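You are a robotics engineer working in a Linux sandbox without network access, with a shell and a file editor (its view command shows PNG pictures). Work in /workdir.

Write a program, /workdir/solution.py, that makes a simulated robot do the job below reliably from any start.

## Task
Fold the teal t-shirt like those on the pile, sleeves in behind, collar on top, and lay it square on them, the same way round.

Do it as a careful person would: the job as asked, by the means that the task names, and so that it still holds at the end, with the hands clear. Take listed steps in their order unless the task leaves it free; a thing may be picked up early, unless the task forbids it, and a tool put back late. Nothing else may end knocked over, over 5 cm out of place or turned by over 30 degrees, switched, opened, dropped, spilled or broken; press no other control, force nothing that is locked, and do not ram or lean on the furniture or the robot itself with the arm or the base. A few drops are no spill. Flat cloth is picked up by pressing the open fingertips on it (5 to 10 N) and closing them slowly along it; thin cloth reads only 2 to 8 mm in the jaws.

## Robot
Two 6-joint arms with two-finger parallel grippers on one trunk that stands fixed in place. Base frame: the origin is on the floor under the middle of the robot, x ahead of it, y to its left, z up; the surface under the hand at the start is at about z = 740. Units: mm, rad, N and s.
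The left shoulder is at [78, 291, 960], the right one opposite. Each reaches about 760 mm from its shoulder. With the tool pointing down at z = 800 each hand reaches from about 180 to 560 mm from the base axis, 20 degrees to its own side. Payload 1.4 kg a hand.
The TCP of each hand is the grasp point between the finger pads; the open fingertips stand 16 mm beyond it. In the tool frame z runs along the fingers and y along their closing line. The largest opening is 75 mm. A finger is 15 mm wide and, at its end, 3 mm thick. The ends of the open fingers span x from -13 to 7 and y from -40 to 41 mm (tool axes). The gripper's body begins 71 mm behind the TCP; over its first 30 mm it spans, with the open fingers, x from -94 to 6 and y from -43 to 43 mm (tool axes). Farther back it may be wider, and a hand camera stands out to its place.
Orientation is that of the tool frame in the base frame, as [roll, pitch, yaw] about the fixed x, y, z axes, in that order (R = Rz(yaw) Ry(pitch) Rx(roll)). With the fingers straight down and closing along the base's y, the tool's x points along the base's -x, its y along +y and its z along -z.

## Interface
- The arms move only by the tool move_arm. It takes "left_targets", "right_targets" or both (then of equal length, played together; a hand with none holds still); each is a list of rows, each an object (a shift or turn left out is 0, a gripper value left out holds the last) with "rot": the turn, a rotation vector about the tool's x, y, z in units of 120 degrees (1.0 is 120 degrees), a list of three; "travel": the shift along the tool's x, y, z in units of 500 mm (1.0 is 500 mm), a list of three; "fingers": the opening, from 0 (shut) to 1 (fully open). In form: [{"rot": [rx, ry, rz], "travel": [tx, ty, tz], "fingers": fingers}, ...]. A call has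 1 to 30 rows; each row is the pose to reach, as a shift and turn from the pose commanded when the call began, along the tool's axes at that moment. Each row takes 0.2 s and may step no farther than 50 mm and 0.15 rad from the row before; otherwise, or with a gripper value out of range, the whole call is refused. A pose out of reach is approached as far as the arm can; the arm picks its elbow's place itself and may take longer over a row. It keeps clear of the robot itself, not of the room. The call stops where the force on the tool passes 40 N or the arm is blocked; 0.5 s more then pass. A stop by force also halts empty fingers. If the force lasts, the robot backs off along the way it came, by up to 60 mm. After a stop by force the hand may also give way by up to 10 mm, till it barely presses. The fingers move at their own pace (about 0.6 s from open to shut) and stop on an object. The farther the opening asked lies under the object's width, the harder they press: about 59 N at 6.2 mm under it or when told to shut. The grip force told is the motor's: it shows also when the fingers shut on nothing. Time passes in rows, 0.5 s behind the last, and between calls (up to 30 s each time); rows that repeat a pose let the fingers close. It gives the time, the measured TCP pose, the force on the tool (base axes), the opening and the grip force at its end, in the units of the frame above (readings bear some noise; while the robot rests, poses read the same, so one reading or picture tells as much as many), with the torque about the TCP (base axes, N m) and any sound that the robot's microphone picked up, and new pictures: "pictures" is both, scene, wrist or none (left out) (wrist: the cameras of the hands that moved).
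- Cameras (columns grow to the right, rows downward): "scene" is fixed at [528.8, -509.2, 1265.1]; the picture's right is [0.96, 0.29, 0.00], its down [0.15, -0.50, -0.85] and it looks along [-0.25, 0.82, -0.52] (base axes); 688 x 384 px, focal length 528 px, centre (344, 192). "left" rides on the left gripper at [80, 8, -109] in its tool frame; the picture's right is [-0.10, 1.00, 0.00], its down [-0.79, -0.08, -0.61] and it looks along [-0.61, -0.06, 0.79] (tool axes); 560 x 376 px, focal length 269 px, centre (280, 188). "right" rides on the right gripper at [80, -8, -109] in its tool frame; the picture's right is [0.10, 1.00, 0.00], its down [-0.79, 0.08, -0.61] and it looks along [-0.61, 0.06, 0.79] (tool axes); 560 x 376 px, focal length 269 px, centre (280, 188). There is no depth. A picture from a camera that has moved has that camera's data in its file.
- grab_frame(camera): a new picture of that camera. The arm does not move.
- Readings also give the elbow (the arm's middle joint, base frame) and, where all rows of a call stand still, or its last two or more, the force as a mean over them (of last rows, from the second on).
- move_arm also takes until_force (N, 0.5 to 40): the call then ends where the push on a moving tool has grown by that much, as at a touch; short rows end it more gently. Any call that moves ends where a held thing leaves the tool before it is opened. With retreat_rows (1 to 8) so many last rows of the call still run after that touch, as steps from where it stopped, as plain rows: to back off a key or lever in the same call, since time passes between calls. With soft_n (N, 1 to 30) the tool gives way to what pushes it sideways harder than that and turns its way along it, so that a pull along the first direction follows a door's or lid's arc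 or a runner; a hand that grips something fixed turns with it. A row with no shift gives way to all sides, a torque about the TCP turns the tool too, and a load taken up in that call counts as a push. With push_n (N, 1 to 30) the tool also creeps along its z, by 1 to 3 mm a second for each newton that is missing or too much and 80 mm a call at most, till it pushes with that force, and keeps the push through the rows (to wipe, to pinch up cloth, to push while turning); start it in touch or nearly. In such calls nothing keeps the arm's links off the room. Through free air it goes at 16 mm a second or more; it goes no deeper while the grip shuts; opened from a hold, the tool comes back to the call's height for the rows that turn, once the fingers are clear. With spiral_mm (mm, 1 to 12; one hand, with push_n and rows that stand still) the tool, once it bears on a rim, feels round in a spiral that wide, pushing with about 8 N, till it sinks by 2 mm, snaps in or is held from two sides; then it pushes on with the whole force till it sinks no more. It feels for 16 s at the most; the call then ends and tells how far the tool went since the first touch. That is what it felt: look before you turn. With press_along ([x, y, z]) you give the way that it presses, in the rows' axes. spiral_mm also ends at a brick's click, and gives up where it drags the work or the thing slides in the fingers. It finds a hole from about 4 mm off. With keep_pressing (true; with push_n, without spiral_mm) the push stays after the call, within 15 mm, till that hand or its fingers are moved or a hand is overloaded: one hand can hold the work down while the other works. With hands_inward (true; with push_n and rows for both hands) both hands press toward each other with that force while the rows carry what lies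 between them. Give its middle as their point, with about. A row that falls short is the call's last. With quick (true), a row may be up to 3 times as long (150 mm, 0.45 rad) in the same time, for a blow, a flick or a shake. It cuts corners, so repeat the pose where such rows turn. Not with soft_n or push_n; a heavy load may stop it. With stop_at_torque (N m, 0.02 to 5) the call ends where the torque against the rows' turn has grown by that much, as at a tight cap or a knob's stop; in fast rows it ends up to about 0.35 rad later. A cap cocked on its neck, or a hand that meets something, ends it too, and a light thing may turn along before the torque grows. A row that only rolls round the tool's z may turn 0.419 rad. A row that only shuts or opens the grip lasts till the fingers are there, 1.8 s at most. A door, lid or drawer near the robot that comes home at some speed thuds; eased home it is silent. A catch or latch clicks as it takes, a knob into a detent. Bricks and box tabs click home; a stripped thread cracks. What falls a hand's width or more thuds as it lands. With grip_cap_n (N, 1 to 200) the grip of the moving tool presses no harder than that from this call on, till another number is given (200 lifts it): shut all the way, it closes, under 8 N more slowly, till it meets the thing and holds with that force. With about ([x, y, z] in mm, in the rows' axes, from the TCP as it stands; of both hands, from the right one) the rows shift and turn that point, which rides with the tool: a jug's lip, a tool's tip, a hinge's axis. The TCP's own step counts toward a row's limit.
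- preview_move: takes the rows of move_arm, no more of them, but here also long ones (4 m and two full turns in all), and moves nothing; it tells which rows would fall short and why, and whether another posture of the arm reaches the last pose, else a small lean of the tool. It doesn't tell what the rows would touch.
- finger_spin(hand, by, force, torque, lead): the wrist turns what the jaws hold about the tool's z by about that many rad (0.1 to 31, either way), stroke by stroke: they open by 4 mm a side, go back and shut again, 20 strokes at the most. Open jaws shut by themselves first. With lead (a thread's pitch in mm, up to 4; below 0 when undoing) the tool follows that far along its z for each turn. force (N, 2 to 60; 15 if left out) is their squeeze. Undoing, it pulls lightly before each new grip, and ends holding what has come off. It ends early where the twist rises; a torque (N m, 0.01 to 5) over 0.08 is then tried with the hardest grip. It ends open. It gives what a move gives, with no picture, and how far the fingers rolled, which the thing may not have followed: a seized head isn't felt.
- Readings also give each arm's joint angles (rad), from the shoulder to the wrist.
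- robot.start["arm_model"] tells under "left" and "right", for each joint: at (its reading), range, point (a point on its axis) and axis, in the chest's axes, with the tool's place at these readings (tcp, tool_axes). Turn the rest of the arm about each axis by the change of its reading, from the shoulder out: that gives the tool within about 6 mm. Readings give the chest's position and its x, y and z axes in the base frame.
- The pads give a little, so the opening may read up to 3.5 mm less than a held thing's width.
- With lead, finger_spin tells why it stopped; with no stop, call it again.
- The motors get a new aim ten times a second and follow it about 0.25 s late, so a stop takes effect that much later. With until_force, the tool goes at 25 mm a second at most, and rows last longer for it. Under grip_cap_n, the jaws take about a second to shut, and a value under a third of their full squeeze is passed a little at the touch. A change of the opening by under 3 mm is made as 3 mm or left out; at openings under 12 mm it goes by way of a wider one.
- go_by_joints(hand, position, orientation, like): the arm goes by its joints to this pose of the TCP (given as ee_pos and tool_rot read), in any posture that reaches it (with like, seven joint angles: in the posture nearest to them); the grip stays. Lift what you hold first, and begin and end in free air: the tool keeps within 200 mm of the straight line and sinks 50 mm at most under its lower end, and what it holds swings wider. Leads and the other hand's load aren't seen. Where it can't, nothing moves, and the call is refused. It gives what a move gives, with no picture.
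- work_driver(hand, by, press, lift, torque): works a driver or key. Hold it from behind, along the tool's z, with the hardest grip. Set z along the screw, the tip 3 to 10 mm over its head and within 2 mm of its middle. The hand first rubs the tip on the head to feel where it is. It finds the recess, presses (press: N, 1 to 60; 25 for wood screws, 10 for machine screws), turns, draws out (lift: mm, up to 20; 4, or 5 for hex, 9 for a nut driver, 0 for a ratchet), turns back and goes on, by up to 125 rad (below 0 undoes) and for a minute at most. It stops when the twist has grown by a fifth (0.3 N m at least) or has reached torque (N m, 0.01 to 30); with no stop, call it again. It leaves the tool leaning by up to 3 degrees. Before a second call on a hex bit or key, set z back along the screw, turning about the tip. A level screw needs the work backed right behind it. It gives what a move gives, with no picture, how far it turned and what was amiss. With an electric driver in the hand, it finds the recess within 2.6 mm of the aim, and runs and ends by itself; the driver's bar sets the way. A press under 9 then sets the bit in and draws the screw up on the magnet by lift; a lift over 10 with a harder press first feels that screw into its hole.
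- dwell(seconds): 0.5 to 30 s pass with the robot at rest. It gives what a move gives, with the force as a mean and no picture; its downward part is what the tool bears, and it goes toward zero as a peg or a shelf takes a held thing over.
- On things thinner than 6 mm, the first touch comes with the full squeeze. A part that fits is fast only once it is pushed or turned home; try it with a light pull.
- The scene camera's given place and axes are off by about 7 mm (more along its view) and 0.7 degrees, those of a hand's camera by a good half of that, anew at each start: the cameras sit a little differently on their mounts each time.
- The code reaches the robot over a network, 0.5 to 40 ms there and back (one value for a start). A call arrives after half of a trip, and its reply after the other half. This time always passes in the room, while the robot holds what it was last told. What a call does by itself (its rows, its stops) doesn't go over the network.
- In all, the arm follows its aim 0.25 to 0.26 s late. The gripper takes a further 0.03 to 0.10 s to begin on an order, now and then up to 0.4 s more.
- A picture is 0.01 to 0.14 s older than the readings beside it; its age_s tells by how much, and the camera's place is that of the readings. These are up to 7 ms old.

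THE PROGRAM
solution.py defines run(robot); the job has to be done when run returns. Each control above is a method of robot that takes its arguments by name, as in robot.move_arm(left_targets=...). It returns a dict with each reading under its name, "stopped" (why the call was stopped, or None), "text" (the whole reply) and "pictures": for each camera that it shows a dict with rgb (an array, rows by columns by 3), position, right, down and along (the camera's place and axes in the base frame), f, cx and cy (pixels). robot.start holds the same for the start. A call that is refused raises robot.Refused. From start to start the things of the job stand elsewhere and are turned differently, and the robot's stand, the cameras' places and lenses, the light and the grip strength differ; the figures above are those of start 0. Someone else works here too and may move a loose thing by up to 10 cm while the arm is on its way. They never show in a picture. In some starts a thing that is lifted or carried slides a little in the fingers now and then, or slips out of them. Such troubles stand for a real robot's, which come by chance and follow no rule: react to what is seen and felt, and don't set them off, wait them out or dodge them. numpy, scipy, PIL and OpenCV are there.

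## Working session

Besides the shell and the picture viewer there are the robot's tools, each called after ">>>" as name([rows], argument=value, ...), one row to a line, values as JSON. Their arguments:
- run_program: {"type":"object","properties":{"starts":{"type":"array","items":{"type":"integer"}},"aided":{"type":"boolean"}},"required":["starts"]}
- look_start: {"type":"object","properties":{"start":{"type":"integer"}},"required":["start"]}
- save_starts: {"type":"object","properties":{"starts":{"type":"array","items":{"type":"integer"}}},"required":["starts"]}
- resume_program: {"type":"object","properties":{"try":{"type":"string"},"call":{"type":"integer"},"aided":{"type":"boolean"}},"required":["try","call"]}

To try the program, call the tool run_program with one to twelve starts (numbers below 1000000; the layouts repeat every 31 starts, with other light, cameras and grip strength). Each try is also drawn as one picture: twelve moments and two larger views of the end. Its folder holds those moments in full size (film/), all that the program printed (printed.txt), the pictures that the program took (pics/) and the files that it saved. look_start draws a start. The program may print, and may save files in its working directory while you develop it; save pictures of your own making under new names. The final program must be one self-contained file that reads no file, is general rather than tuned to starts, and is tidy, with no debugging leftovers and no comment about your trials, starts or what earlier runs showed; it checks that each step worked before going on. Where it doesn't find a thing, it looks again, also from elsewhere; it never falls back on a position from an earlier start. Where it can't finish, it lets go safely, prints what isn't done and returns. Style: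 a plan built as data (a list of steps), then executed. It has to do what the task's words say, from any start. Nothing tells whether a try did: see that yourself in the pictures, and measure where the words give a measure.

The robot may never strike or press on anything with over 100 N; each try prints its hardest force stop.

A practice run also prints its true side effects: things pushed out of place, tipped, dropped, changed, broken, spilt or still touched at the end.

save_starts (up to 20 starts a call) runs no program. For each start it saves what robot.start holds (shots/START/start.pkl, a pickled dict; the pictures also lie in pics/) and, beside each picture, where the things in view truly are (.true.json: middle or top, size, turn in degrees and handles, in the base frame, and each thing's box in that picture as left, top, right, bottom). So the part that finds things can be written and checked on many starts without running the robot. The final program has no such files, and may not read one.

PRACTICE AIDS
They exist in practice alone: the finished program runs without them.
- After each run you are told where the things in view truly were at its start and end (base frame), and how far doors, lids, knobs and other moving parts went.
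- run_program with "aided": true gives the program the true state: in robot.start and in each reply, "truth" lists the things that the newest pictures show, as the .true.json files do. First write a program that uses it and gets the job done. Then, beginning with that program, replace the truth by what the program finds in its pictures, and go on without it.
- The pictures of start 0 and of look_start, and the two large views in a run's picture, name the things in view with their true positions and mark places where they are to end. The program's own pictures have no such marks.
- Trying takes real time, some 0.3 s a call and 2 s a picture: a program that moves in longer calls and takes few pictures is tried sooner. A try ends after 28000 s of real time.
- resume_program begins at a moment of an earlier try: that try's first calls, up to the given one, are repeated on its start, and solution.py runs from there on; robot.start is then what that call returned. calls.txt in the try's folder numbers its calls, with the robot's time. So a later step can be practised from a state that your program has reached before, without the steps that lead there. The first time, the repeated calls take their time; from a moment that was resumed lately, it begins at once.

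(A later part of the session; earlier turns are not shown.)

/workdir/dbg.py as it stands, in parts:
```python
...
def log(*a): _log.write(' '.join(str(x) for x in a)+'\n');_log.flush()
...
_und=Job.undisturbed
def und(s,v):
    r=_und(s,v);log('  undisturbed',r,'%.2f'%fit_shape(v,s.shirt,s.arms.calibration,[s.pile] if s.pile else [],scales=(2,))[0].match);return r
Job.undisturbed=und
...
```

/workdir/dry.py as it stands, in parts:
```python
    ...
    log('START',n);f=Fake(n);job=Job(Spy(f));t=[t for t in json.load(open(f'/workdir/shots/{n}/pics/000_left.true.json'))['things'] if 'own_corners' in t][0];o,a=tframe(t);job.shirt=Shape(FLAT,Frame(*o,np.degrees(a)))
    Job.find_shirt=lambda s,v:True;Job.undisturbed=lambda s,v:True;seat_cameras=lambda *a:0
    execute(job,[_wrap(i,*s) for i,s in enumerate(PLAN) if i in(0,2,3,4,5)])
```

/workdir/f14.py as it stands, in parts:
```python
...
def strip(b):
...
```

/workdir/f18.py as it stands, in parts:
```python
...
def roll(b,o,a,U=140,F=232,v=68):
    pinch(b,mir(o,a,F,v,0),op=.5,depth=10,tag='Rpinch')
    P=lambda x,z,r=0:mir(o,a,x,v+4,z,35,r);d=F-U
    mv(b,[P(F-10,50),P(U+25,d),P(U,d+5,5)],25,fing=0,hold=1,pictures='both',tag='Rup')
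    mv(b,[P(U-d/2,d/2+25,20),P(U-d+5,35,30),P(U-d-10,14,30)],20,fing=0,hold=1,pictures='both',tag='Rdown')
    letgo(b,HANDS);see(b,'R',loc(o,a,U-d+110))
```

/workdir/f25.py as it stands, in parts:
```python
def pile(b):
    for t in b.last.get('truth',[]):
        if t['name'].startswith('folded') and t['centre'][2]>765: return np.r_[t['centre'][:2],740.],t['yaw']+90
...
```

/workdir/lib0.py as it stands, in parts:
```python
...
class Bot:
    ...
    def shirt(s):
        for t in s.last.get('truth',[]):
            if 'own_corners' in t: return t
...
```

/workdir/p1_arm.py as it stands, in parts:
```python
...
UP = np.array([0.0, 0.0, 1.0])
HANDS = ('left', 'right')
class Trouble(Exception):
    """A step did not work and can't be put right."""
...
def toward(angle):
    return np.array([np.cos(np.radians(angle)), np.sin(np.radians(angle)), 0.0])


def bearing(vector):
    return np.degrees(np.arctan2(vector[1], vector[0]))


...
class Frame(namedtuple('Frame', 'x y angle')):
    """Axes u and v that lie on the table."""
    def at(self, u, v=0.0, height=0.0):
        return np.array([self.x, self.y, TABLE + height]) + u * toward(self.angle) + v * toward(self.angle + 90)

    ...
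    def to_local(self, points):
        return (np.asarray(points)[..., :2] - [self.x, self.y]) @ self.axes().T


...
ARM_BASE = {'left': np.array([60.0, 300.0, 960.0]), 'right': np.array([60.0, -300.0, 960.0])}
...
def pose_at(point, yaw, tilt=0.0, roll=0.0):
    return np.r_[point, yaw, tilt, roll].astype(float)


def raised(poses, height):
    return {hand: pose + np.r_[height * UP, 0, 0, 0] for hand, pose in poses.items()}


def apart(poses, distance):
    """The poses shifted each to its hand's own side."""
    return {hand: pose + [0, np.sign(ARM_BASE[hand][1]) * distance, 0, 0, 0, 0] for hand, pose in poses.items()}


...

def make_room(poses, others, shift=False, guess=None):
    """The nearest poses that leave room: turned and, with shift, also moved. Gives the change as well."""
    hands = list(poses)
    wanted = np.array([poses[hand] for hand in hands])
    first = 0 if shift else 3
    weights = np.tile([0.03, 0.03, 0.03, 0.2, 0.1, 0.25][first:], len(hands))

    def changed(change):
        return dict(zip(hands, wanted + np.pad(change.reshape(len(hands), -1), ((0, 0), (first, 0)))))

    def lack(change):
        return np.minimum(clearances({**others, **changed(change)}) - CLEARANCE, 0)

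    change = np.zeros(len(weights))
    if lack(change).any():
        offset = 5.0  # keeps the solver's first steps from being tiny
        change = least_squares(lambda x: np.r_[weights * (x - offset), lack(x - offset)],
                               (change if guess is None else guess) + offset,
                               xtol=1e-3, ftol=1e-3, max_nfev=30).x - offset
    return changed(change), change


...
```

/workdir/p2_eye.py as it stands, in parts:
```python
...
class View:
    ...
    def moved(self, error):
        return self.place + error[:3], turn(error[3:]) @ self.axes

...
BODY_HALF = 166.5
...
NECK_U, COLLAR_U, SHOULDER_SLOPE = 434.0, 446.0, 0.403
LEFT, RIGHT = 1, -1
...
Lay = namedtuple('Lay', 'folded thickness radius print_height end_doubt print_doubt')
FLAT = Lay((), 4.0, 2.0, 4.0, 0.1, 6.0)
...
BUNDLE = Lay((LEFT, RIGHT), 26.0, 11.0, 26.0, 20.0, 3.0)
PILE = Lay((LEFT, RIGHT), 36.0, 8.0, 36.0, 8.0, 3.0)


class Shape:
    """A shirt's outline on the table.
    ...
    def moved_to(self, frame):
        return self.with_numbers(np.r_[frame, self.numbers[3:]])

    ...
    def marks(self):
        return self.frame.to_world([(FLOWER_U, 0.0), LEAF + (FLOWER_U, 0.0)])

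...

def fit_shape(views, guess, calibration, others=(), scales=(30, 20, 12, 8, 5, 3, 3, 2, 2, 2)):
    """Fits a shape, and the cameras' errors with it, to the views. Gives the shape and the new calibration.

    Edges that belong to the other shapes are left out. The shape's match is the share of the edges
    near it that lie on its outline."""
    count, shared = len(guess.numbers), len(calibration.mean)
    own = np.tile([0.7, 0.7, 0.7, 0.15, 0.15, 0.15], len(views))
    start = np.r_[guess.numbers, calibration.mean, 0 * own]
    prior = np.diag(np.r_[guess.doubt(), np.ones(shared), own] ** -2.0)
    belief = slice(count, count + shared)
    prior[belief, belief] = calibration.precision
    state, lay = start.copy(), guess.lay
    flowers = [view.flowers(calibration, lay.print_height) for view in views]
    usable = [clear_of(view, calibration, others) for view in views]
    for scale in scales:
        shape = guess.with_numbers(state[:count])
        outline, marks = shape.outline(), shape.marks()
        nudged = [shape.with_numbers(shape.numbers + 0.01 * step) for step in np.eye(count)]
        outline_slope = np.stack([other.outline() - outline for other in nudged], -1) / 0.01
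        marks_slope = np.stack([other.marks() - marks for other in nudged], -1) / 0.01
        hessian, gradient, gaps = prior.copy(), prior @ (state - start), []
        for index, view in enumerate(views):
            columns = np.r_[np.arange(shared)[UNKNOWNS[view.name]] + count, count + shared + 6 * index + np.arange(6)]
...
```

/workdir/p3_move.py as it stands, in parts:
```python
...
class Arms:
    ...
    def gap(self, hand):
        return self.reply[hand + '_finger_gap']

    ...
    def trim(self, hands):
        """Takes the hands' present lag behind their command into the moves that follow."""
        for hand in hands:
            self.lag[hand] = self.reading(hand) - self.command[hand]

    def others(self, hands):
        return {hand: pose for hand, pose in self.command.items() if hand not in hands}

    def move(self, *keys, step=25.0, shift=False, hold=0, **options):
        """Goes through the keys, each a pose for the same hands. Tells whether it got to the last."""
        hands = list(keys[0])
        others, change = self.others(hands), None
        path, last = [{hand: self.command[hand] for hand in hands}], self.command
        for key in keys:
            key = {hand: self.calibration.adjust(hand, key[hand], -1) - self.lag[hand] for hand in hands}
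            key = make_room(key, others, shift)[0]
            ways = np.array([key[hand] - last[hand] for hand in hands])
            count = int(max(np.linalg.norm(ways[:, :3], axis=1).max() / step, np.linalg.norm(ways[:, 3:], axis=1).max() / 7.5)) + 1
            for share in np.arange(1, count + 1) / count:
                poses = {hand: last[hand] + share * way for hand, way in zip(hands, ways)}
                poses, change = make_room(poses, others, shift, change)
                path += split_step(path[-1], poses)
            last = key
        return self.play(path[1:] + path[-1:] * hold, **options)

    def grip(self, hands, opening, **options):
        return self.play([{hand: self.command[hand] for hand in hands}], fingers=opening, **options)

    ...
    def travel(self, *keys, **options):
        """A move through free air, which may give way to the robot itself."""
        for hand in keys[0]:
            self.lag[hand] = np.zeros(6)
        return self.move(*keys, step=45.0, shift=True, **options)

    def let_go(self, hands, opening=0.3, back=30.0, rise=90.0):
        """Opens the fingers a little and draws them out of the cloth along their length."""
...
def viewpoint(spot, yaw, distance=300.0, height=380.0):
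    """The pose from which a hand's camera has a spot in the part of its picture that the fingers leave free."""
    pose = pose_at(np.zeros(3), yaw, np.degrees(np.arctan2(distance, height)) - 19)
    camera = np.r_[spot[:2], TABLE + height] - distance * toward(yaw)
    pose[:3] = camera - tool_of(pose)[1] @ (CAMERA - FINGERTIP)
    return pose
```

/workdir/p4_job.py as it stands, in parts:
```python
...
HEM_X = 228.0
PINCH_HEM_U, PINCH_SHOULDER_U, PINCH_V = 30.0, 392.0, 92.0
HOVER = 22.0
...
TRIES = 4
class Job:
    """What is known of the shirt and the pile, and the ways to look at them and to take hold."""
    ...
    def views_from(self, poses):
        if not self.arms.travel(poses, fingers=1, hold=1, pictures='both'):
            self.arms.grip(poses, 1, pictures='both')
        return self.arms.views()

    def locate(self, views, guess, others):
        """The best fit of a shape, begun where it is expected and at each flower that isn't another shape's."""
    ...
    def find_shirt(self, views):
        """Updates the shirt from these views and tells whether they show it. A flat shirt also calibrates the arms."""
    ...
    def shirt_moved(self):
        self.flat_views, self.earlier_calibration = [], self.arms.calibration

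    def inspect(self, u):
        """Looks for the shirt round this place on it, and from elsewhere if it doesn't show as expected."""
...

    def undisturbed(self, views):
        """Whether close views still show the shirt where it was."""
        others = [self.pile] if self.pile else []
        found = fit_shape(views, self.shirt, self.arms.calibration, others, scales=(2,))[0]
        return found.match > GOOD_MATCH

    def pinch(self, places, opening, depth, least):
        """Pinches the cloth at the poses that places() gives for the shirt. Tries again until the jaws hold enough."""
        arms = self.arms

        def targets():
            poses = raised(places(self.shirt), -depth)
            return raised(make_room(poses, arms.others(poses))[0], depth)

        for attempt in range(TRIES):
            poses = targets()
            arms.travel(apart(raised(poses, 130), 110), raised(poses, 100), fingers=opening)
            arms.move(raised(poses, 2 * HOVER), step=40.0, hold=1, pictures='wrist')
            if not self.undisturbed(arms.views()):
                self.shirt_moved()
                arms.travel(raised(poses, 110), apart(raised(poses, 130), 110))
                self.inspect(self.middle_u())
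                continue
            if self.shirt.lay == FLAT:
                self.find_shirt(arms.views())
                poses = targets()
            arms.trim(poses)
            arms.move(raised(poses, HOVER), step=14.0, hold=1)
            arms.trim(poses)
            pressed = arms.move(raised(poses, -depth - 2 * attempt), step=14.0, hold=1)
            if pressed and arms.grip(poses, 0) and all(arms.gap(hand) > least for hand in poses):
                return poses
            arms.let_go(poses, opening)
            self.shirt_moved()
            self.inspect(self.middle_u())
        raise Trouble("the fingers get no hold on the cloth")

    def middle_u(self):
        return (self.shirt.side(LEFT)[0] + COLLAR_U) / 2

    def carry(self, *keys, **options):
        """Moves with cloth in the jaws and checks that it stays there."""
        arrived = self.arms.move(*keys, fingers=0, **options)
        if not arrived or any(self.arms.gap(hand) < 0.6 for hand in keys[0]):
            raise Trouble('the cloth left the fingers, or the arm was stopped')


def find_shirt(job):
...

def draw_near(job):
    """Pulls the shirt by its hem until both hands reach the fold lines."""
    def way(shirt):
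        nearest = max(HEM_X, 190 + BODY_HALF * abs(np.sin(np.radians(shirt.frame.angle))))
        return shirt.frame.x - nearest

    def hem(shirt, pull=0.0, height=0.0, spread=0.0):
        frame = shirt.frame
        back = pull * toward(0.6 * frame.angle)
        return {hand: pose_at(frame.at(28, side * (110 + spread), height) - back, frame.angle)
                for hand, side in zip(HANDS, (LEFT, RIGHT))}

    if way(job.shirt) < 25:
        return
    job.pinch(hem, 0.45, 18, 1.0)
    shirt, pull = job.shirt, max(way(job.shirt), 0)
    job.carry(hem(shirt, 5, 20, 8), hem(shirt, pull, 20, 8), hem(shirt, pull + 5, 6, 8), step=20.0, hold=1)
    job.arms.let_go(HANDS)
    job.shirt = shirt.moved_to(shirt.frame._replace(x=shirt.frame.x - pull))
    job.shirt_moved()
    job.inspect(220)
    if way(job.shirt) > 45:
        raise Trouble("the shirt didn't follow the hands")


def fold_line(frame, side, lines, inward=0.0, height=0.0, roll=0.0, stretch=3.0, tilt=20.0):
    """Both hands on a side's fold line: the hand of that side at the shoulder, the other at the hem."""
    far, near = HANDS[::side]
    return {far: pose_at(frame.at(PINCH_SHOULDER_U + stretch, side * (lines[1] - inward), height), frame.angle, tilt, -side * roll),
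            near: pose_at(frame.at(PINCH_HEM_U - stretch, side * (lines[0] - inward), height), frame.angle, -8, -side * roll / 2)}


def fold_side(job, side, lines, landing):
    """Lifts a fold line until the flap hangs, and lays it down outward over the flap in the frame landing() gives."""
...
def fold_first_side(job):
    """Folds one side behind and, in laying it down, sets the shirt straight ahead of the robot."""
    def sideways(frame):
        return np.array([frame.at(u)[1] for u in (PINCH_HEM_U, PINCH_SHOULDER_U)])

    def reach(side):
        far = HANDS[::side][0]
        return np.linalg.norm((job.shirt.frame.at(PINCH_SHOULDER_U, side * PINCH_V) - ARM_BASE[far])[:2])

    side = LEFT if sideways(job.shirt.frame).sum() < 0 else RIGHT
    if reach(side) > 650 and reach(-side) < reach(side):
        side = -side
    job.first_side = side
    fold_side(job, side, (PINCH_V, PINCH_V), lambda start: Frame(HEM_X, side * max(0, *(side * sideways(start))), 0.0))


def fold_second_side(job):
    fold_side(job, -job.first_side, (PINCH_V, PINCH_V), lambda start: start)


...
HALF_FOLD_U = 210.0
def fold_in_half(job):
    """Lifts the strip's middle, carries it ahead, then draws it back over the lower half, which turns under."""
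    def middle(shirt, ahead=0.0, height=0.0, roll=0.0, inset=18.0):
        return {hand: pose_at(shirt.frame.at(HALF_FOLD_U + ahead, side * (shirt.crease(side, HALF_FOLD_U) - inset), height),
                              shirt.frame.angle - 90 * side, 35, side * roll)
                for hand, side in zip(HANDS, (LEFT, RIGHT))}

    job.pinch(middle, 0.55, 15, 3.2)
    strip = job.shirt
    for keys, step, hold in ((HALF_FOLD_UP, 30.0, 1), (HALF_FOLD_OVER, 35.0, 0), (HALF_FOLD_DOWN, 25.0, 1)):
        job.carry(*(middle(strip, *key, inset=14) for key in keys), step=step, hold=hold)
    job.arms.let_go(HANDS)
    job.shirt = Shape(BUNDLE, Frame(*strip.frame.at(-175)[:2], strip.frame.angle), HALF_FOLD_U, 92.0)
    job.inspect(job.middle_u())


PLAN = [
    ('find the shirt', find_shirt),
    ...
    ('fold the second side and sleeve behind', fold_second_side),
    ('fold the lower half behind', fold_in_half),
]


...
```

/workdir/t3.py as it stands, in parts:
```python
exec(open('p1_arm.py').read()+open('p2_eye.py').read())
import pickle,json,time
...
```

View /workdir/pics/m.png

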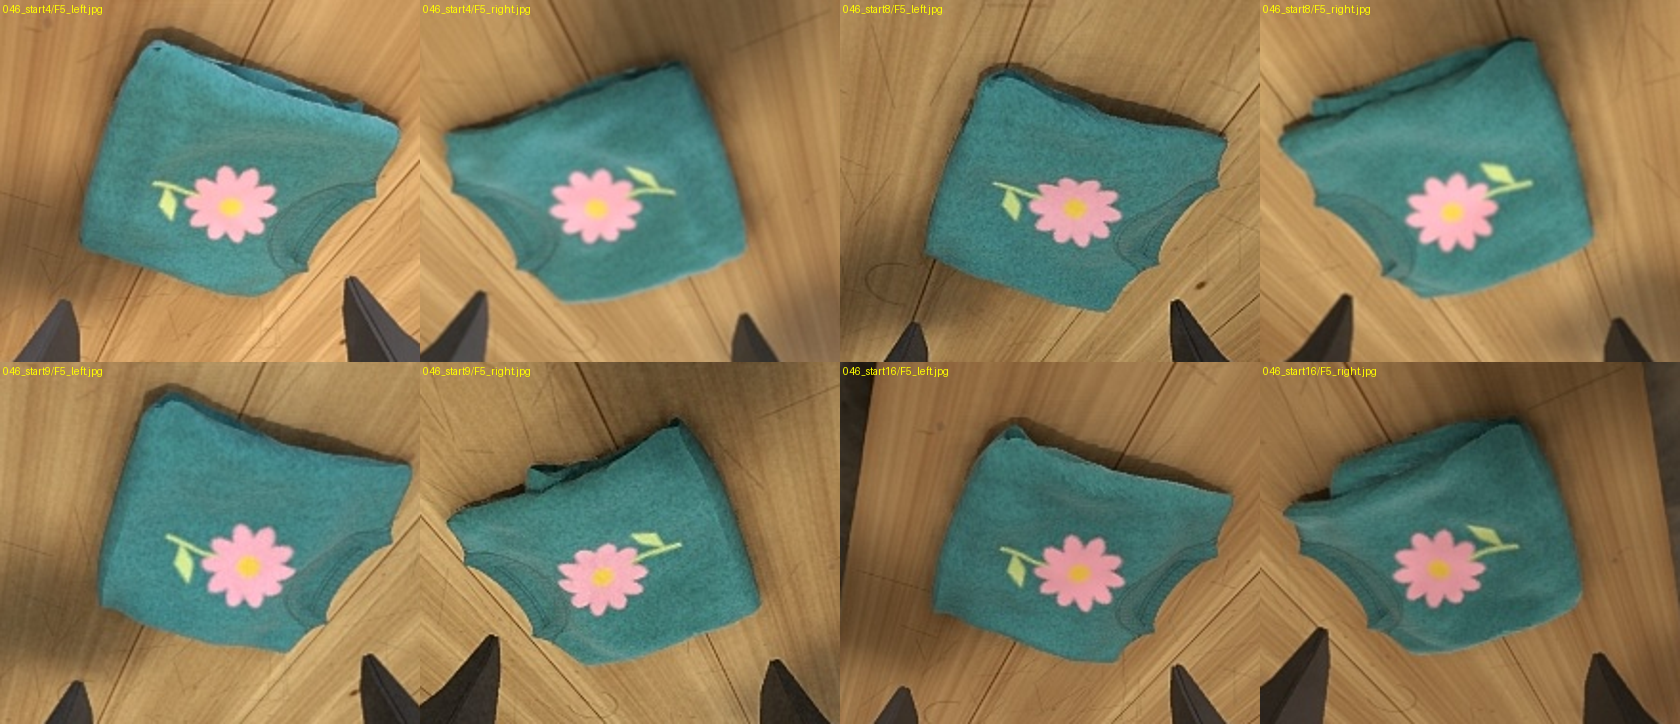

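```bash
cd /workdir && python3 - <<'P'
s=open('p2_eye.py').read()
s=s.replace("def fit_shape(views, guess, calibration, others=(), scales=(30, 20, 12, 8, 5, 3, 3, 2, 2, 2)):","def fit_shape(views, guess, calibration, others=(), doubt=None):")
s=s.replace("np.diag(np.r_[guess.doubt(), np.ones(shared), own] ** -2.0)","np.diag(np.r_[guess.doubt() if doubt is None else doubt, np.ones(shared), own] ** -2.0)")
s=s.replace("    for scale in scales:","    for scale in (30, 20, 12, 8, 5, 3, 3, 2, 2, 2):")
s=s.replace("PILE = Lay((LEFT, RIGHT), 36.0, 8.0, 36.0, 8.0, 3.0)","PILE = Lay((LEFT, RIGHT), 36.0, 8.0, 36.0, 8.0, 3.0)\nON_PILE = Lay((LEFT, RIGHT), 62.0, 11.0, 64.0, 3.0, 2.0)")
open('p2_eye.py','w').write(s)
s=open('p1_arm.py').read()
s=s.replace("def make_room(poses, others, shift=False, guess=None):","def make_room(poses, others, shift=False, guess=None, level=False):")
s=s.replace('''    """The nearest poses that leave room: turned and, with shift, also moved. Gives the change as well."""''','''    """The nearest poses that leave room, and the change made.

    The hands are turned; with shift they are also moved, and with level they keep their roll."""''')
s=s.replace("[0.03, 0.03, 0.03, 0.2, 0.1, 0.25][first:]","[0.03, 0.03, 0.03, 0.2, 0.1, 3.0 if level else 0.15][first:]")
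open('p1_arm.py','w').write(s)
s=open('p3_move.py').read()
s=s.replace("def move(self, *keys, step=25.0, shift=False, hold=0, **options):","def move(self, *keys, step=25.0, shift=False, level=False, hold=0, **options):")
s=s.replace("key = make_room(key, others, shift)[0]","key = make_room(key, others, shift, level=level)[0]").replace("make_room(poses, others, shift, change)","make_room(poses, others, shift, change, level)")
open('p3_move.py','w').write(s)
s=open('p4_job.py').read()
s=s.replace("PINCH_HEM_U, PINCH_SHOULDER_U, PINCH_V = 30.0, 392.0, 92.0","PINCH_HEM_U, PINCH_SHOULDER_U = 30.0, 392.0\nPINCH_V = np.array([86.0, 81.0])")
a=s.index("    def undisturbed");b=s.index("    def middle_u")
s=s[:a]+'''    def undisturbed(self, views):
        """Whether close views still show the shirt where it was."""
        doubt = np.r_[15.0, 15.0, 3.0, [3.0] * 6]
        found = fit_shape(views, self.shirt, self.arms.calibration, [self.pile], doubt)[0]
        return found.match > 0.4 and np.linalg.norm(found.marks() - self.shirt.marks(), axis=1).max() < 18

    def press(self, places, opening, depth):
        """Presses the fingertips on the cloth at the poses that places() gives for the shirt as it lies."""
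        arms = self.arms

        def targets():
            poses = raised(places(self.shirt), -depth)
            return raised(make_room(poses, arms.others(poses), level=True)[0], depth)

        for _ in range(TRIES):
            poses = targets()
            arms.travel(apart(raised(poses, 130), 110 * (len(poses) - 1)), raised(poses, 100), fingers=opening)
            arms.move(raised(poses, 2 * HOVER), step=40.0, level=True, hold=1, pictures='wrist')
            views = arms.views()
            if self.undisturbed(views):
                if self.shirt.lay == FLAT and self.find_shirt(views):
                    poses = targets()
                for height in (HOVER, -depth):
                    arms.trim(poses)
                    arrived = arms.move(raised(poses, height), step=14.0, level=True, hold=1)
                if arrived:
                    return poses
            arms.travel(raised(poses, 110), apart(raised(poses, 130), 110 * (len(poses) - 1)))
            self.look_again()
        raise Trouble("the hands can't be set down on the cloth")

    def pinch(self, places, opening, depth, least):
        """Presses and closes the fingers, again and deeper until the jaws hold enough cloth."""
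        for attempt in range(TRIES):
            poses = self.press(places, opening, depth + 3 * attempt)
            if self.arms.grip(poses, 0) and all(self.arms.gap(hand) > least for hand in poses):
                return poses
            self.arms.grip(poses, opening)
            self.arms.let_go(poses, opening)
            self.look_again()
        raise Trouble('the fingers get no hold on the cloth')

    def look_again(self):
        self.shirt_moved()
        self.inspect(self.middle_u())

'''+s[b:]
a=s.index("def draw_near");b=s.index("def fold_line")
s=s[:a]+'''def draw_near(job):
    """Drags the shirt by its hem until both hands reach the fold lines."""
    def way(shirt):
        nearest = max(HEM_X, 190 + BODY_HALF * abs(np.sin(np.radians(shirt.frame.angle))))
        return shirt.frame.x - nearest

    def hem(shirt, pull=0.0, height=0.0):
        frame = shirt.frame
        back = pull * toward(0.6 * frame.angle)
        return {hand: pose_at(frame.at(25, side * 110, height) - back, frame.angle) for hand, side in zip(HANDS, (LEFT, RIGHT))}

    for _ in range(TRIES):
        if way(job.shirt) < 25:
            return
        job.press(hem, 0.3, 9)
        pull = max(way(job.shirt), 0) + 8
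        job.arms.move(hem(job.shirt, pull, -9), step=12.0, level=True, hold=1)
        job.arms.move(hem(job.shirt, pull - 8, 30), hem(job.shirt, pull - 20, 110), step=30.0)
        job.shirt = job.shirt.moved_to(job.shirt.frame._replace(x=job.shirt.frame.x - pull))
        job.look_again()
    raise Trouble("the shirt doesn't follow the hands")


'''+s[b:]
s=s.replace("side * PINCH_V) - ARM_BASE","side * PINCH_V[1]) - ARM_BASE").replace("fold_side(job, side, (PINCH_V, PINCH_V), lambda","fold_side(job, side, PINCH_V, lambda")
s=s.replace('''    fold_side(job, -job.first_side, (PINCH_V, PINCH_V), lambda start: start)''','''    """Folds the other side behind, making up for how the first crease came out."""
    surplus = job.shirt.side(job.first_side)[1:] - PINCH_V
    fold_side(job, -job.first_side, PINCH_V - np.clip(0.7 * surplus, -8, 5), lambda start: start)''')
s=s.replace('''        return {hand: pose_at(shirt.frame.at(HALF_FOLD_U + ahead, side * (shirt.crease(side, HALF_FOLD_U) - inset), height),
                              shirt.frame.angle - 90 * side, 35, side * roll)
                for hand, side in zip(HANDS, (LEFT, RIGHT))}''','''        box, length, width = shirt.box()
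        u = length / 2 - (COLLAR_U - HALF_FOLD_U) + ahead
        return {hand: pose_at(box.at(u, side * (width / 2 - inset), height), box.angle - 90 * side, 35, side * roll)
                for hand, side in zip(HANDS, (LEFT, RIGHT))}''')
s=s.replace("Frame(*strip.frame.at(-175)[:2]","Frame(*strip.frame.at(-155)[:2]")
a=s.index("PLAN = [")
s=s[:a]+'''CORNER_INSET = (27.0, 28.0)
DIAGONAL = -142.0
CARRY_HEIGHT, TRAIL = 135.0, 120.0
PILE_TOP = 42.0
LEFT_PARK = pose_at([520.0, 230.0, 950.0], -90, 35)


def corner_of(shirt):
    end, crease, _ = shirt.side(RIGHT)
    return shirt.frame.at(end + CORNER_INSET[0], CORNER_INSET[1] - crease)


def towing(point, heading, height, roll=20.0):
    return {'right': pose_at(point + height * UP, heading + 90, 0, roll)}


def tow_path(start, heading, end, last_heading, run, radius=35.0):
    """Places and headings of the towed corner: a turn, a straight, a turn, and a last straight of about `run`.

    The part of the shirt that lies on the table follows the corner like a trailer."""
    tail, staging = start - TRAIL * toward(heading), end - (TRAIL + run) * toward(last_heading)

    def arc(tail, first, last):
        sense = np.sign(last - first)
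        centre = tail + sense * radius * toward(first + 90)
        return [(centre - sense * radius * toward(angle + 90), angle) for angle in np.linspace(first, last, int(abs(last - first) / 12) + 2)]

    course = bearing(staging - tail)
    for _ in range(5):
        tails = arc(tail, heading, course)
        course = bearing(staging - tails[-1][0])
    cut = radius * np.tan(np.radians(abs(last_heading - course) / 2))
    tails += arc(staging - cut * toward(course), course, last_heading)
    return [(tail + TRAIL * toward(angle), angle) for tail, angle in tails]


def lay_on_pile(job):
    """Tows the folded shirt by its closed near right corner to behind the pile, and diagonally onto it."""
    arms = job.arms
    arms.travel({'left': LEFT_PARK}, fingers=1)
    job.pinch(lambda shirt: towing(corner_of(shirt), shirt.box()[0].angle + DIAGONAL, 4, 10), 0.65, 15, 3.5)
    box, goal, corner = job.shirt.box()[0], job.pile.box()[0], corner_of(job.shirt)
    end, heading, last_heading = goal.at(*box.to_local(corner)), box.angle + DIAGONAL, goal.angle + DIAGONAL
    start = corner - 45 * toward(heading)
    path = tow_path(start, heading, end, last_heading, 205)
    job.carry(towing(corner - 5 * toward(heading), heading, 50), towing(start, heading, CARRY_HEIGHT), step=20.0)
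    half = len(path) // 2
    for part in (path[1:half], path[half:]):
        job.carry(*(towing(point, angle, CARRY_HEIGHT) for point, angle in part), step=25.0)
    job.carry(towing(end - 110 * toward(last_heading), last_heading, PILE_TOP + 115), step=20.0)
    arms.trim(['right'])
    job.carry(*(towing(end - back * toward(last_heading), last_heading, PILE_TOP + height) for back, height in ((50, 80), (12, 40))), step=15.0)
    arms.trim(['right'])
    job.carry(towing(end, last_heading, PILE_TOP + 12), step=10.0, hold=1)
    arms.let_go(['right'], 0.3, 40, 80)
    job.shirt = job.shirt.moved_to(Frame(*goal.at(*box.to_local(job.shirt.frame.at(0)))[:2], job.shirt.frame.angle + goal.angle - box.angle))
    job.shirt.lay = ON_PILE
    views = []
    for aside in (-35, 55, 10):
        views += job.views_from({'right': viewpoint(goal.at(0), bearing(goal.at(0) - ARM_BASE['right']) + aside, 200, 420)})
    job.shirt = job.locate(views, job.shirt, [])


'''+s[a:].replace("fold_in_half),\n","fold_in_half),\n    ('lay the shirt on the pile', lay_on_pile),\n")
open('p4_job.py','w').write(s)
s=open('dbg.py').read()
s=s.replace("""r=_und(s,v);log('  undisturbed',r,'%.2f'%fit_shape(v,s.shirt,s.arms.calibration,[s.pile] if s.pile else [],scales=(2,))[0].match);return r""","""r=_und(s,v);f=fit_shape(v,s.shirt,s.arms.calibration,[s.pile],np.r_[15.0, 15.0, 3.0, [3.0] * 6])[0];log('  undisturbed',r,'%.2f'%f.match,(f.marks()-s.shirt.marks())[0]);return r""")
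open('dbg.py','w').write(s)
s=open('dry.py').read()
s=s.replace("    Job.find_shirt=","""    PP={0:(380,-452,0),1:(409,-442,-11),2:(432,-429,-27),3:(461,-310,21),4:(429,-439,22),5:(452,-422,-18),6:(420,-410,0),8:(394,-436,28),9:(498,-509,34),10:(394,-312,-10),11:(281,-466,-17),12:(447,-378,20),13:(325,-325,10),14:(373,-301,7),15:(451,-367,-16),16:(392,-545,-6),18:(457,-308,-30),20:(429,-432,30),21:(373,-413,-11),23:(379,-361,-23),24:(439,-493,4),25:(419,-483,22),26:(497,-367,-19),27:(419,-449,-4),29:(482,-442,-10),30:(379,-407,-12)}
    job.pile=Shape(PILE,Frame(*Frame(*PP.get(n,PP[0])).at(-337)[:2],PP.get(n,PP[0])[2]),228,91);Job.locate=lambda s,v,g,o:g
    if os.environ.get('G'): job.shirt=Shape(BUNDLE,Frame(65,0,0),210,92)
    Job.find_shirt=""").replace("if i in(0,2,3,4,5)","if i in((6,) if os.environ.get('G') else (0,3,4,5,6))")
open('dry.py','w').write(s)
P
./mk.py; G=1 python3 dry.py 0 2 9 11 13 16 18 26 29; grep -E "START|FAILED|^   c.* g4" /tmp/d/log.txt | sed 's/ lag.*//; s/^ *c[0-9]* t[0-9]*//; s/\[G-1\]//' | tr '\n' ' ' | sed 's/START/\nSTART/g; s/  */ /g'
```

```text
0 states

START 0 | r 302,-64,844,-52,0,10 | r 302,-64,788,-52,0,10 | r 302,-64,766,-52,0,10 | r 302,-64,729,-52,0,10 | r 302,-64,729,-52,0,10 | r 337,-36,875,-52,0,20 | r 465,-114,875,22,0,20 | r 430,-406,875,-52,0,20 | r 376,-448,897,-52,0,20 | r 298,-509,822,-52,0,20 | r 289,-516,794,-52,0,20 
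START 2 | r 302,-64,844,-52,0,10 | r 302,-64,788,-52,0,10 | r 302,-64,766,-52,0,10 | r 302,-64,729,-52,0,10 | r 302,-64,729,-52,0,10 | r 337,-36,875,-52,0,20 | r 675,-444,876,22,50,6 | r 475,-415,875,-79,0,20 | r 430,-424,897,-79,0,20 | r 334,-442,822,-79,0,20 | r 322,-445,794,-79,0,20 
START 9 | r 302,-64,844,-52,0,10 | r 302,-64,788,-52,0,10 | r 302,-64,766,-52,0,10 | r 302,-64,729,-52,0,10 | r 302,-64,729,-52,0,10 | r 337,-36,875,-52,0,20 | r 424,-112,875,3,0,20 | r 517,-431,875,-18,6,20 | r 492,-508,897,-19,11,19 | r 461,-601,823,-19,14,18 | r 458,-613,795,-19,14,17 
START 11 | r 302,-64,844,-52,0,10 | r 302,-64,788,-52,0,10 | r 302,-64,766,-52,0,10 | r 302,-64,729,-52,0,10 | r 302,-64,729,-52,0,10 | r 337,-36,875,-52,0,20 | r 437,-114,875,9,0,20 | r 340,-437,875,-69,0,20 | r 278,-461,897,-69,0,20 | r 186,-496,822,-69,0,20 | r 175,-501,794,-69,0,20 
START 13 | r 302,-64,844,-52,0,10 | r 302,-64,788,-52,0,10 | r 302,-64,766,-52,0,10 | r 302,-64,729,-52,0,10 | r 302,-64,729,-52,0,10 | r 337,-36,875,-52,0,20 | r 427,-112,875,4,0,20 | r 371,-266,875,-42,0,20 | r 320,-322,897,-42,0,20 | r 255,-395,822,-42,0,20 | r 247,-404,794,-42,0,20 
START 16 | r 302,-64,844,-52,0,10 | r 302,-64,788,-52,0,10 | r 302,-64,766,-52,0,10 | r 302,-64,729,-52,0,10 | r 302,-64,729,-52,0,10 | r 337,-36,875,-52,0,20 | r 460,-115,875,19,0,20 | r 445,-505,875,-58,0,20 | r 388,-541,897,-58,0,20 | r 305,-593,822,-58,0,20 | r 295,-599,794,-58,0,20 
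START 18 | r 302,-64,844,-52,0,10 | r 302,-64,788,-52,0,10 | r 302,-64,766,-52,0,10 | r 302,-64,729,-52,0,10 | r 302,-64,729,-52,0,10 | r 337,-36,875,-52,0,20 | r 702,-312,876,34,53,6 | r 483,-299,875,-82,0,20 | r 455,-303,897,-82,0,20 | r 358,-316,822,-82,0,20 | r 346,-318,794,-82,0,20 
START 26 | r 302,-64,844,-52,0,10 | r 302,-64,788,-52,0,10 | r 302,-64,766,-52,0,10 | r 302,-64,729,-52,0,10 | r 302,-64,729,-52,0,10 | r 337,-36,875,-52,0,20 | r 511,-101,876,43,16,17 | r 532,-349,875,-71,0,20 | r 494,-362,897,-71,0,20 | r 401,-394,822,-71,0,20 | r 390,-398,794,-71,0,20 
START 29 | r 302,-64,844,-52,0,10 | r 302,-64,788,-52,0,10 | r 302,-64,766,-52,0,10 | r 302,-64,729,-52,0,10 | r 302,-64,729,-52,0,10 | r 337,-36,875,-52,0,20 | r 497,-107,875,36,11,19 | r 526,-412,875,-62,0,20 | r 478,-438,897,-62,0,20 | r 392,-484,822,-62,0,20 | r 381,-489,794,-62,0,20 
```

>>> run_program(starts=[0,2,4,8,9,11,12,13,16,18,23,26], aided=true)

```text
start 0: the program ran to its end; ended at 219 s after 97 calls; force stops 0; side effects: none; picture: runs/047_start0/film.png
truly, at the start (base frame, mm): teal t-shirt middle [488.0, 23.0, 742.0], its own corners (two of the hem, then the upper outer ends) [[236.0, 156.0, 742.0], [282.0, -174.0, 742.0], [637.0, -211.0, 743.0], [567.0, 289.0, 743.0]], the middle of its top edge [689.0, 51.0, 742.0], 100% lying open; folded teal t-shirt middle [380.0, -452.0, 771.0], turned -90.0 degrees; folded teal t-shirt middle [390.0, -449.0, 750.0], turned -92.0 degrees
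truly, at the end (base frame, mm): teal t-shirt middle [356.0, -455.0, 797.0], its own corners (two of the hem, then the upper outer ends) [[407.0, -365.0, 792.0], [424.0, -488.0, 786.0], [382.0, -390.0, 795.0], [418.0, -490.0, 798.0]], the middle of its top edge [478.0, -432.0, 783.0], 27% lying open; folded teal t-shirt middle [380.0, -452.0, 771.0], turned -90.0 degrees; folded teal t-shirt middle [390.0, -449.0, 750.0], turned -92.0 degrees

start 2: the program ran to its end; ended at 135 s after 58 calls; force stops 0; side effects: none; picture: runs/047_start2/film.png
truly, at the start (base frame, mm): teal t-shirt middle [482.0, -57.0, 742.0], its own corners (two of the hem, then the upper outer ends) [[271.0, 135.0, 742.0], [233.0, -196.0, 742.0], [568.0, -320.0, 743.0], [624.0, 181.0, 743.0]], the middle of its top edge [684.0, -80.0, 742.0], 100% lying open; folded teal t-shirt middle [432.0, -429.0, 771.0], turned -117.0 degrees
truly, at the end (base frame, mm): teal t-shirt middle [438.0, -410.0, 797.0], its own corners (two of the hem, then the upper outer ends) [[542.0, -335.0, 773.0], [526.0, -473.0, 791.0], [473.0, -394.0, 805.0], [491.0, -443.0, 787.0]], the middle of its top edge [531.0, -455.0, 789.0], 26% lying open; folded teal t-shirt middle [432.0, -429.0, 771.0], turned -117.0 degrees; folded teal t-shirt middle [441.0, -426.0, 750.0], turned -120.0 degrees

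start 4: the program ran to its end; ended at 142 s after 58 calls; force stops 0; side effects: none; picture: runs/047_start4/film.png
truly, at the start (base frame, mm): teal t-shirt middle [471.0, -104.0, 742.0], its own corners (two of the hem, then the upper outer ends) [[219.0, 29.0, 742.0], [264.0, -301.0, 742.0], [619.0, -339.0, 743.0], [550.0, 161.0, 743.0]], the middle of its top edge [672.0, -77.0, 742.0], 100% lying open; folded teal t-shirt middle [429.0, -439.0, 771.0], turned -68.0 degrees; folded teal t-shirt middle [437.0, -431.0, 750.0], turned -70.0 degrees
truly, at the end (base frame, mm): teal t-shirt middle [421.0, -449.0, 794.0], its own corners (two of the hem, then the upper outer ends) [[495.0, -351.0, 791.0], [533.0, -465.0, 792.0], [432.0, -385.0, 795.0], [485.0, -455.0, 787.0]], the middle of its top edge [523.0, -421.0, 786.0], 28% lying open; folded teal t-shirt middle [429.0, -439.0, 771.0], turned -68.0 degrees; folded teal t-shirt middle [437.0, -431.0, 750.0], turned -70.0 degrees

start 8: the program ran to its end; ended at 152 s after 68 calls; force stops 0; side effects: none; picture: runs/047_start8/film.png
truly, at the start (base frame, mm): teal t-shirt middle [431.0, 91.0, 742.0], its own corners (two of the hem, then the upper outer ends) [[177.0, 220.0, 742.0], [228.0, -109.0, 742.0], [583.0, -141.0, 743.0], [505.0, 358.0, 743.0]], the middle of its top edge [631.0, 122.0, 742.0], 100% lying open; folded teal t-shirt middle [394.0, -436.0, 771.0], turned -62.0 degrees; folded teal t-shirt middle [400.0, -432.0, 750.0], turned -64.0 degrees
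truly, at the end (base frame, mm): teal t-shirt middle [367.0, -453.0, 793.0], its own corners (two of the hem, then the upper outer ends) [[391.0, -380.0, 786.0], [437.0, -480.0, 786.0], [401.0, -383.0, 786.0], [463.0, -420.0, 785.0]], the middle of its top edge [486.0, -385.0, 783.0], 33% lying open; folded teal t-shirt middle [394.0, -436.0, 771.0], turned -62.0 degrees; folded teal t-shirt middle [400.0, -432.0, 750.0], turned -64.0 degrees

start 9: the program ran to its end; ended at 138 s after 58 calls; force stops 0; side effects: none; picture: runs/047_start9/film.png
truly, at the start (base frame, mm): teal t-shirt middle [451.0, -116.0, 742.0], its own corners (two of the hem, then the upper outer ends) [[220.0, 52.0, 742.0], [219.0, -281.0, 742.0], [564.0, -369.0, 743.0], [567.0, 136.0, 743.0]], the middle of its top edge [654.0, -117.0, 742.0], 100% lying open; folded teal t-shirt middle [498.0, -509.0, 771.0], turned -56.0 degrees; folded teal t-shirt middle [503.0, -504.0, 750.0], turned -59.0 degrees
truly, at the end (base frame, mm): teal t-shirt middle [504.0, -526.0, 794.0], its own corners (two of the hem, then the upper outer ends) [[552.0, -403.0, 789.0], [601.0, -522.0, 794.0], [515.0, -465.0, 800.0], [562.0, -500.0, 789.0]], the middle of its top edge [619.0, -514.0, 789.0], 30% lying open; folded teal t-shirt middle [498.0, -509.0, 771.0], turned -56.0 degrees; folded teal t-shirt middle [503.0, -504.0, 750.0], turned -59.0 degrees

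start 11: the program ran to its end; ended at 140 s after 58 calls; force stops 0; side effects: none; picture: runs/047_start11/film.png
truly, at the start (base frame, mm): teal t-shirt middle [437.0, 27.0, 742.0], its own corners (two of the hem, then the upper outer ends) [[197.0, 181.0, 742.0], [215.0, -151.0, 742.0], [565.0, -219.0, 743.0], [538.0, 285.0, 743.0]], the middle of its top edge [640.0, 38.0, 742.0], 100% lying open; folded teal t-shirt middle [281.0, -466.0, 771.0], turned -107.0 degrees; folded teal t-shirt middle [291.0, -465.0, 750.0], turned -109.0 degrees
truly, at the end (base frame, mm): teal t-shirt middle [282.0, -468.0, 799.0], its own corners (two of the hem, then the upper outer ends) [[404.0, -423.0, 787.0], [379.0, -525.0, 789.0], [341.0, -474.0, 799.0], [299.0, -524.0, 809.0]], the middle of its top edge [374.0, -504.0, 798.0], 27% lying open; folded teal t-shirt middle [277.0, -466.0, 771.0], turned -105.0 degrees; folded teal t-shirt middle [290.0, -465.0, 750.0], turned -109.0 degrees

start 12: the program ran to its end; ended at 151 s after 65 calls; force stops 0; side effects: none; picture: runs/047_start12/film.png
truly, at the start (base frame, mm): teal t-shirt middle [486.0, 127.0, 742.0], its own corners (two of the hem, then the upper outer ends) [[251.0, 289.0, 742.0], [258.0, -44.0, 742.0], [606.0, -123.0, 743.0], [596.0, 382.0, 743.0]], the middle of its top edge [689.0, 131.0, 742.0], 100% lying open; folded teal t-shirt middle [447.0, -378.0, 771.0], turned -70.0 degrees; folded teal t-shirt middle [456.0, -369.0, 750.0], turned -73.0 degrees
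truly, at the end (base frame, mm): teal t-shirt middle [432.0, -362.0, 793.0], its own corners (two of the hem, then the upper outer ends) [[502.0, -261.0, 789.0], [541.0, -326.0, 799.0], [449.0, -323.0, 793.0], [501.0, -350.0, 803.0]], the middle of its top edge [534.0, -343.0, 804.0], 29% lying open; folded teal t-shirt middle [447.0, -378.0, 771.0], turned -70.0 degrees; folded teal t-shirt middle [456.0, -369.0, 750.0], turned -73.0 degrees

start 13: the program ran to its end; ended at 149 s after 65 calls; force stops 0; side effects: none; picture: runs/047_start13/film.png
truly, at the start (base frame, mm): teal t-shirt middle [501.0, 47.0, 742.0], its own corners (two of the hem, then the upper outer ends) [[226.0, 125.0, 742.0], [339.0, -188.0, 742.0], [694.0, -151.0, 743.0], [523.0, 324.0, 743.0]], the middle of its top edge [692.0, 116.0, 742.0], 100% lying open; folded teal t-shirt middle [325.0, -325.0, 771.0], turned -80.0 degrees; folded teal t-shirt middle [336.0, -313.0, 750.0], turned -83.0 degrees
truly, at the end (base frame, mm): teal t-shirt middle [318.0, -325.0, 794.0], its own corners (two of the hem, then the upper outer ends) [[409.0, -248.0, 788.0], [422.0, -337.0, 803.0], [342.0, -279.0, 793.0], [378.0, -351.0, 806.0]], the middle of its top edge [429.0, -334.0, 802.0], 29% lying open; folded teal t-shirt middle [325.0, -325.0, 771.0], turned -80.0 degrees; folded teal t-shirt middle [336.0, -313.0, 750.0], turned -83.0 degrees

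start 16: the program ran to its end; ended at 175 s after 76 calls; force stops 0; side effects: none; picture: runs/047_start16/film.png
truly, at the start (base frame, mm): teal t-shirt middle [559.0, -33.0, 742.0], its own corners (two of the hem, then the upper outer ends) [[278.0, 16.0, 742.0], [423.0, -284.0, 742.0], [772.0, -211.0, 743.0], [552.0, 244.0, 743.0]], the middle of its top edge [741.0, 55.0, 742.0], 100% lying open; folded teal t-shirt middle [392.0, -545.0, 771.0], turned -96.0 degrees; folded teal t-shirt middle [402.0, -548.0, 750.0], turned -98.0 degrees
truly, at the end (base frame, mm): teal t-shirt middle [371.0, -541.0, 793.0], its own corners (two of the hem, then the upper outer ends) [[475.0, -488.0, 789.0], [452.0, -598.0, 790.0], [404.0, -501.0, 795.0], [433.0, -578.0, 787.0]], the middle of its top edge [484.0, -560.0, 799.0], 29% lying open; folded teal t-shirt middle [392.0, -545.0, 771.0], turned -96.0 degrees; folded teal t-shirt middle [402.0, -548.0, 750.0], turned -98.0 degrees

start 18: the program ran to its end; ended at 174 s after 75 calls; force stops 0; side effects: none; picture: runs/047_start18/film.png
truly, at the start (base frame, mm): teal t-shirt middle [498.0, 44.0, 742.0], its own corners (two of the hem, then the upper outer ends) [[234.0, 153.0, 742.0], [311.0, -171.0, 742.0], [668.0, -174.0, 743.0], [551.0, 316.0, 743.0]], the middle of its top edge [695.0, 91.0, 742.0], 100% lying open; folded teal t-shirt middle [457.0, -308.0, 771.0], turned -120.0 degrees; folded teal t-shirt middle [466.0, -305.0, 750.0], turned -123.0 degrees
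truly, at the end (base frame, mm): teal t-shirt middle [457.0, -306.0, 801.0], its own corners (two of the hem, then the upper outer ends) [[569.0, -293.0, 794.0], [489.0, -345.0, 789.0], [522.0, -304.0, 803.0], [528.0, -351.0, 784.0]], the middle of its top edge [575.0, -339.0, 788.0], 26% lying open; folded teal t-shirt middle [457.0, -308.0, 771.0], turned -120.0 degrees; folded teal t-shirt middle [466.0, -305.0, 750.0], turned -123.0 degrees

start 23: the program ran to its end; ended at 196 s after 93 calls; force stops 0; side effects: none; picture: runs/047_start23/film.png
truly, at the start (base frame, mm): teal t-shirt middle [483.0, -1.0, 742.0], its own corners (two of the hem, then the upper outer ends) [[219.0, 106.0, 742.0], [297.0, -217.0, 742.0], [654.0, -220.0, 743.0], [536.0, 271.0, 743.0]], the middle of its top edge [680.0, 46.0, 742.0], 100% lying open; folded teal t-shirt middle [379.0, -361.0, 771.0], turned -113.0 degrees; folded teal t-shirt middle [388.0, -356.0, 750.0], turned -116.0 degrees
truly, at the end (base frame, mm): teal t-shirt middle [375.0, -344.0, 794.0], its own corners (two of the hem, then the upper outer ends) [[463.0, -318.0, 787.0], [383.0, -451.0, 798.0], [444.0, -300.0, 802.0], [454.0, -407.0, 783.0]], the middle of its top edge [503.0, -382.0, 778.0], 32% lying open; folded teal t-shirt middle [379.0, -361.0, 771.0], turned -113.0 degrees; folded teal t-shirt middle [388.0, -356.0, 750.0], turned -116.0 degrees

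start 26: the program ran to its end; ended at 149 s after 66 calls; force stops 0; side effects: none; picture: runs/047_start26/film.png
truly, at the start (base frame, mm): teal t-shirt middle [516.0, 80.0, 742.0], its own corners (two of the hem, then the upper outer ends) [[244.0, 168.0, 742.0], [346.0, -149.0, 742.0], [702.0, -125.0, 743.0], [548.0, 355.0, 743.0]], the middle of its top edge [709.0, 142.0, 742.0], 100% lying open; folded teal t-shirt middle [497.0, -367.0, 771.0], turned -109.0 degrees; folded teal t-shirt middle [506.0, -365.0, 750.0], turned -111.0 degrees
truly, at the end (base frame, mm): teal t-shirt middle [501.0, -365.0, 796.0], its own corners (two of the hem, then the upper outer ends) [[630.0, -346.0, 787.0], [587.0, -429.0, 797.0], [547.0, -341.0, 794.0], [533.0, -421.0, 799.0]], the middle of its top edge [579.0, -416.0, 802.0], 26% lying open; folded teal t-shirt middle [497.0, -367.0, 771.0], turned -109.0 degrees; folded teal t-shirt middle [506.0, -365.0, 750.0], turned -111.0 degrees
```

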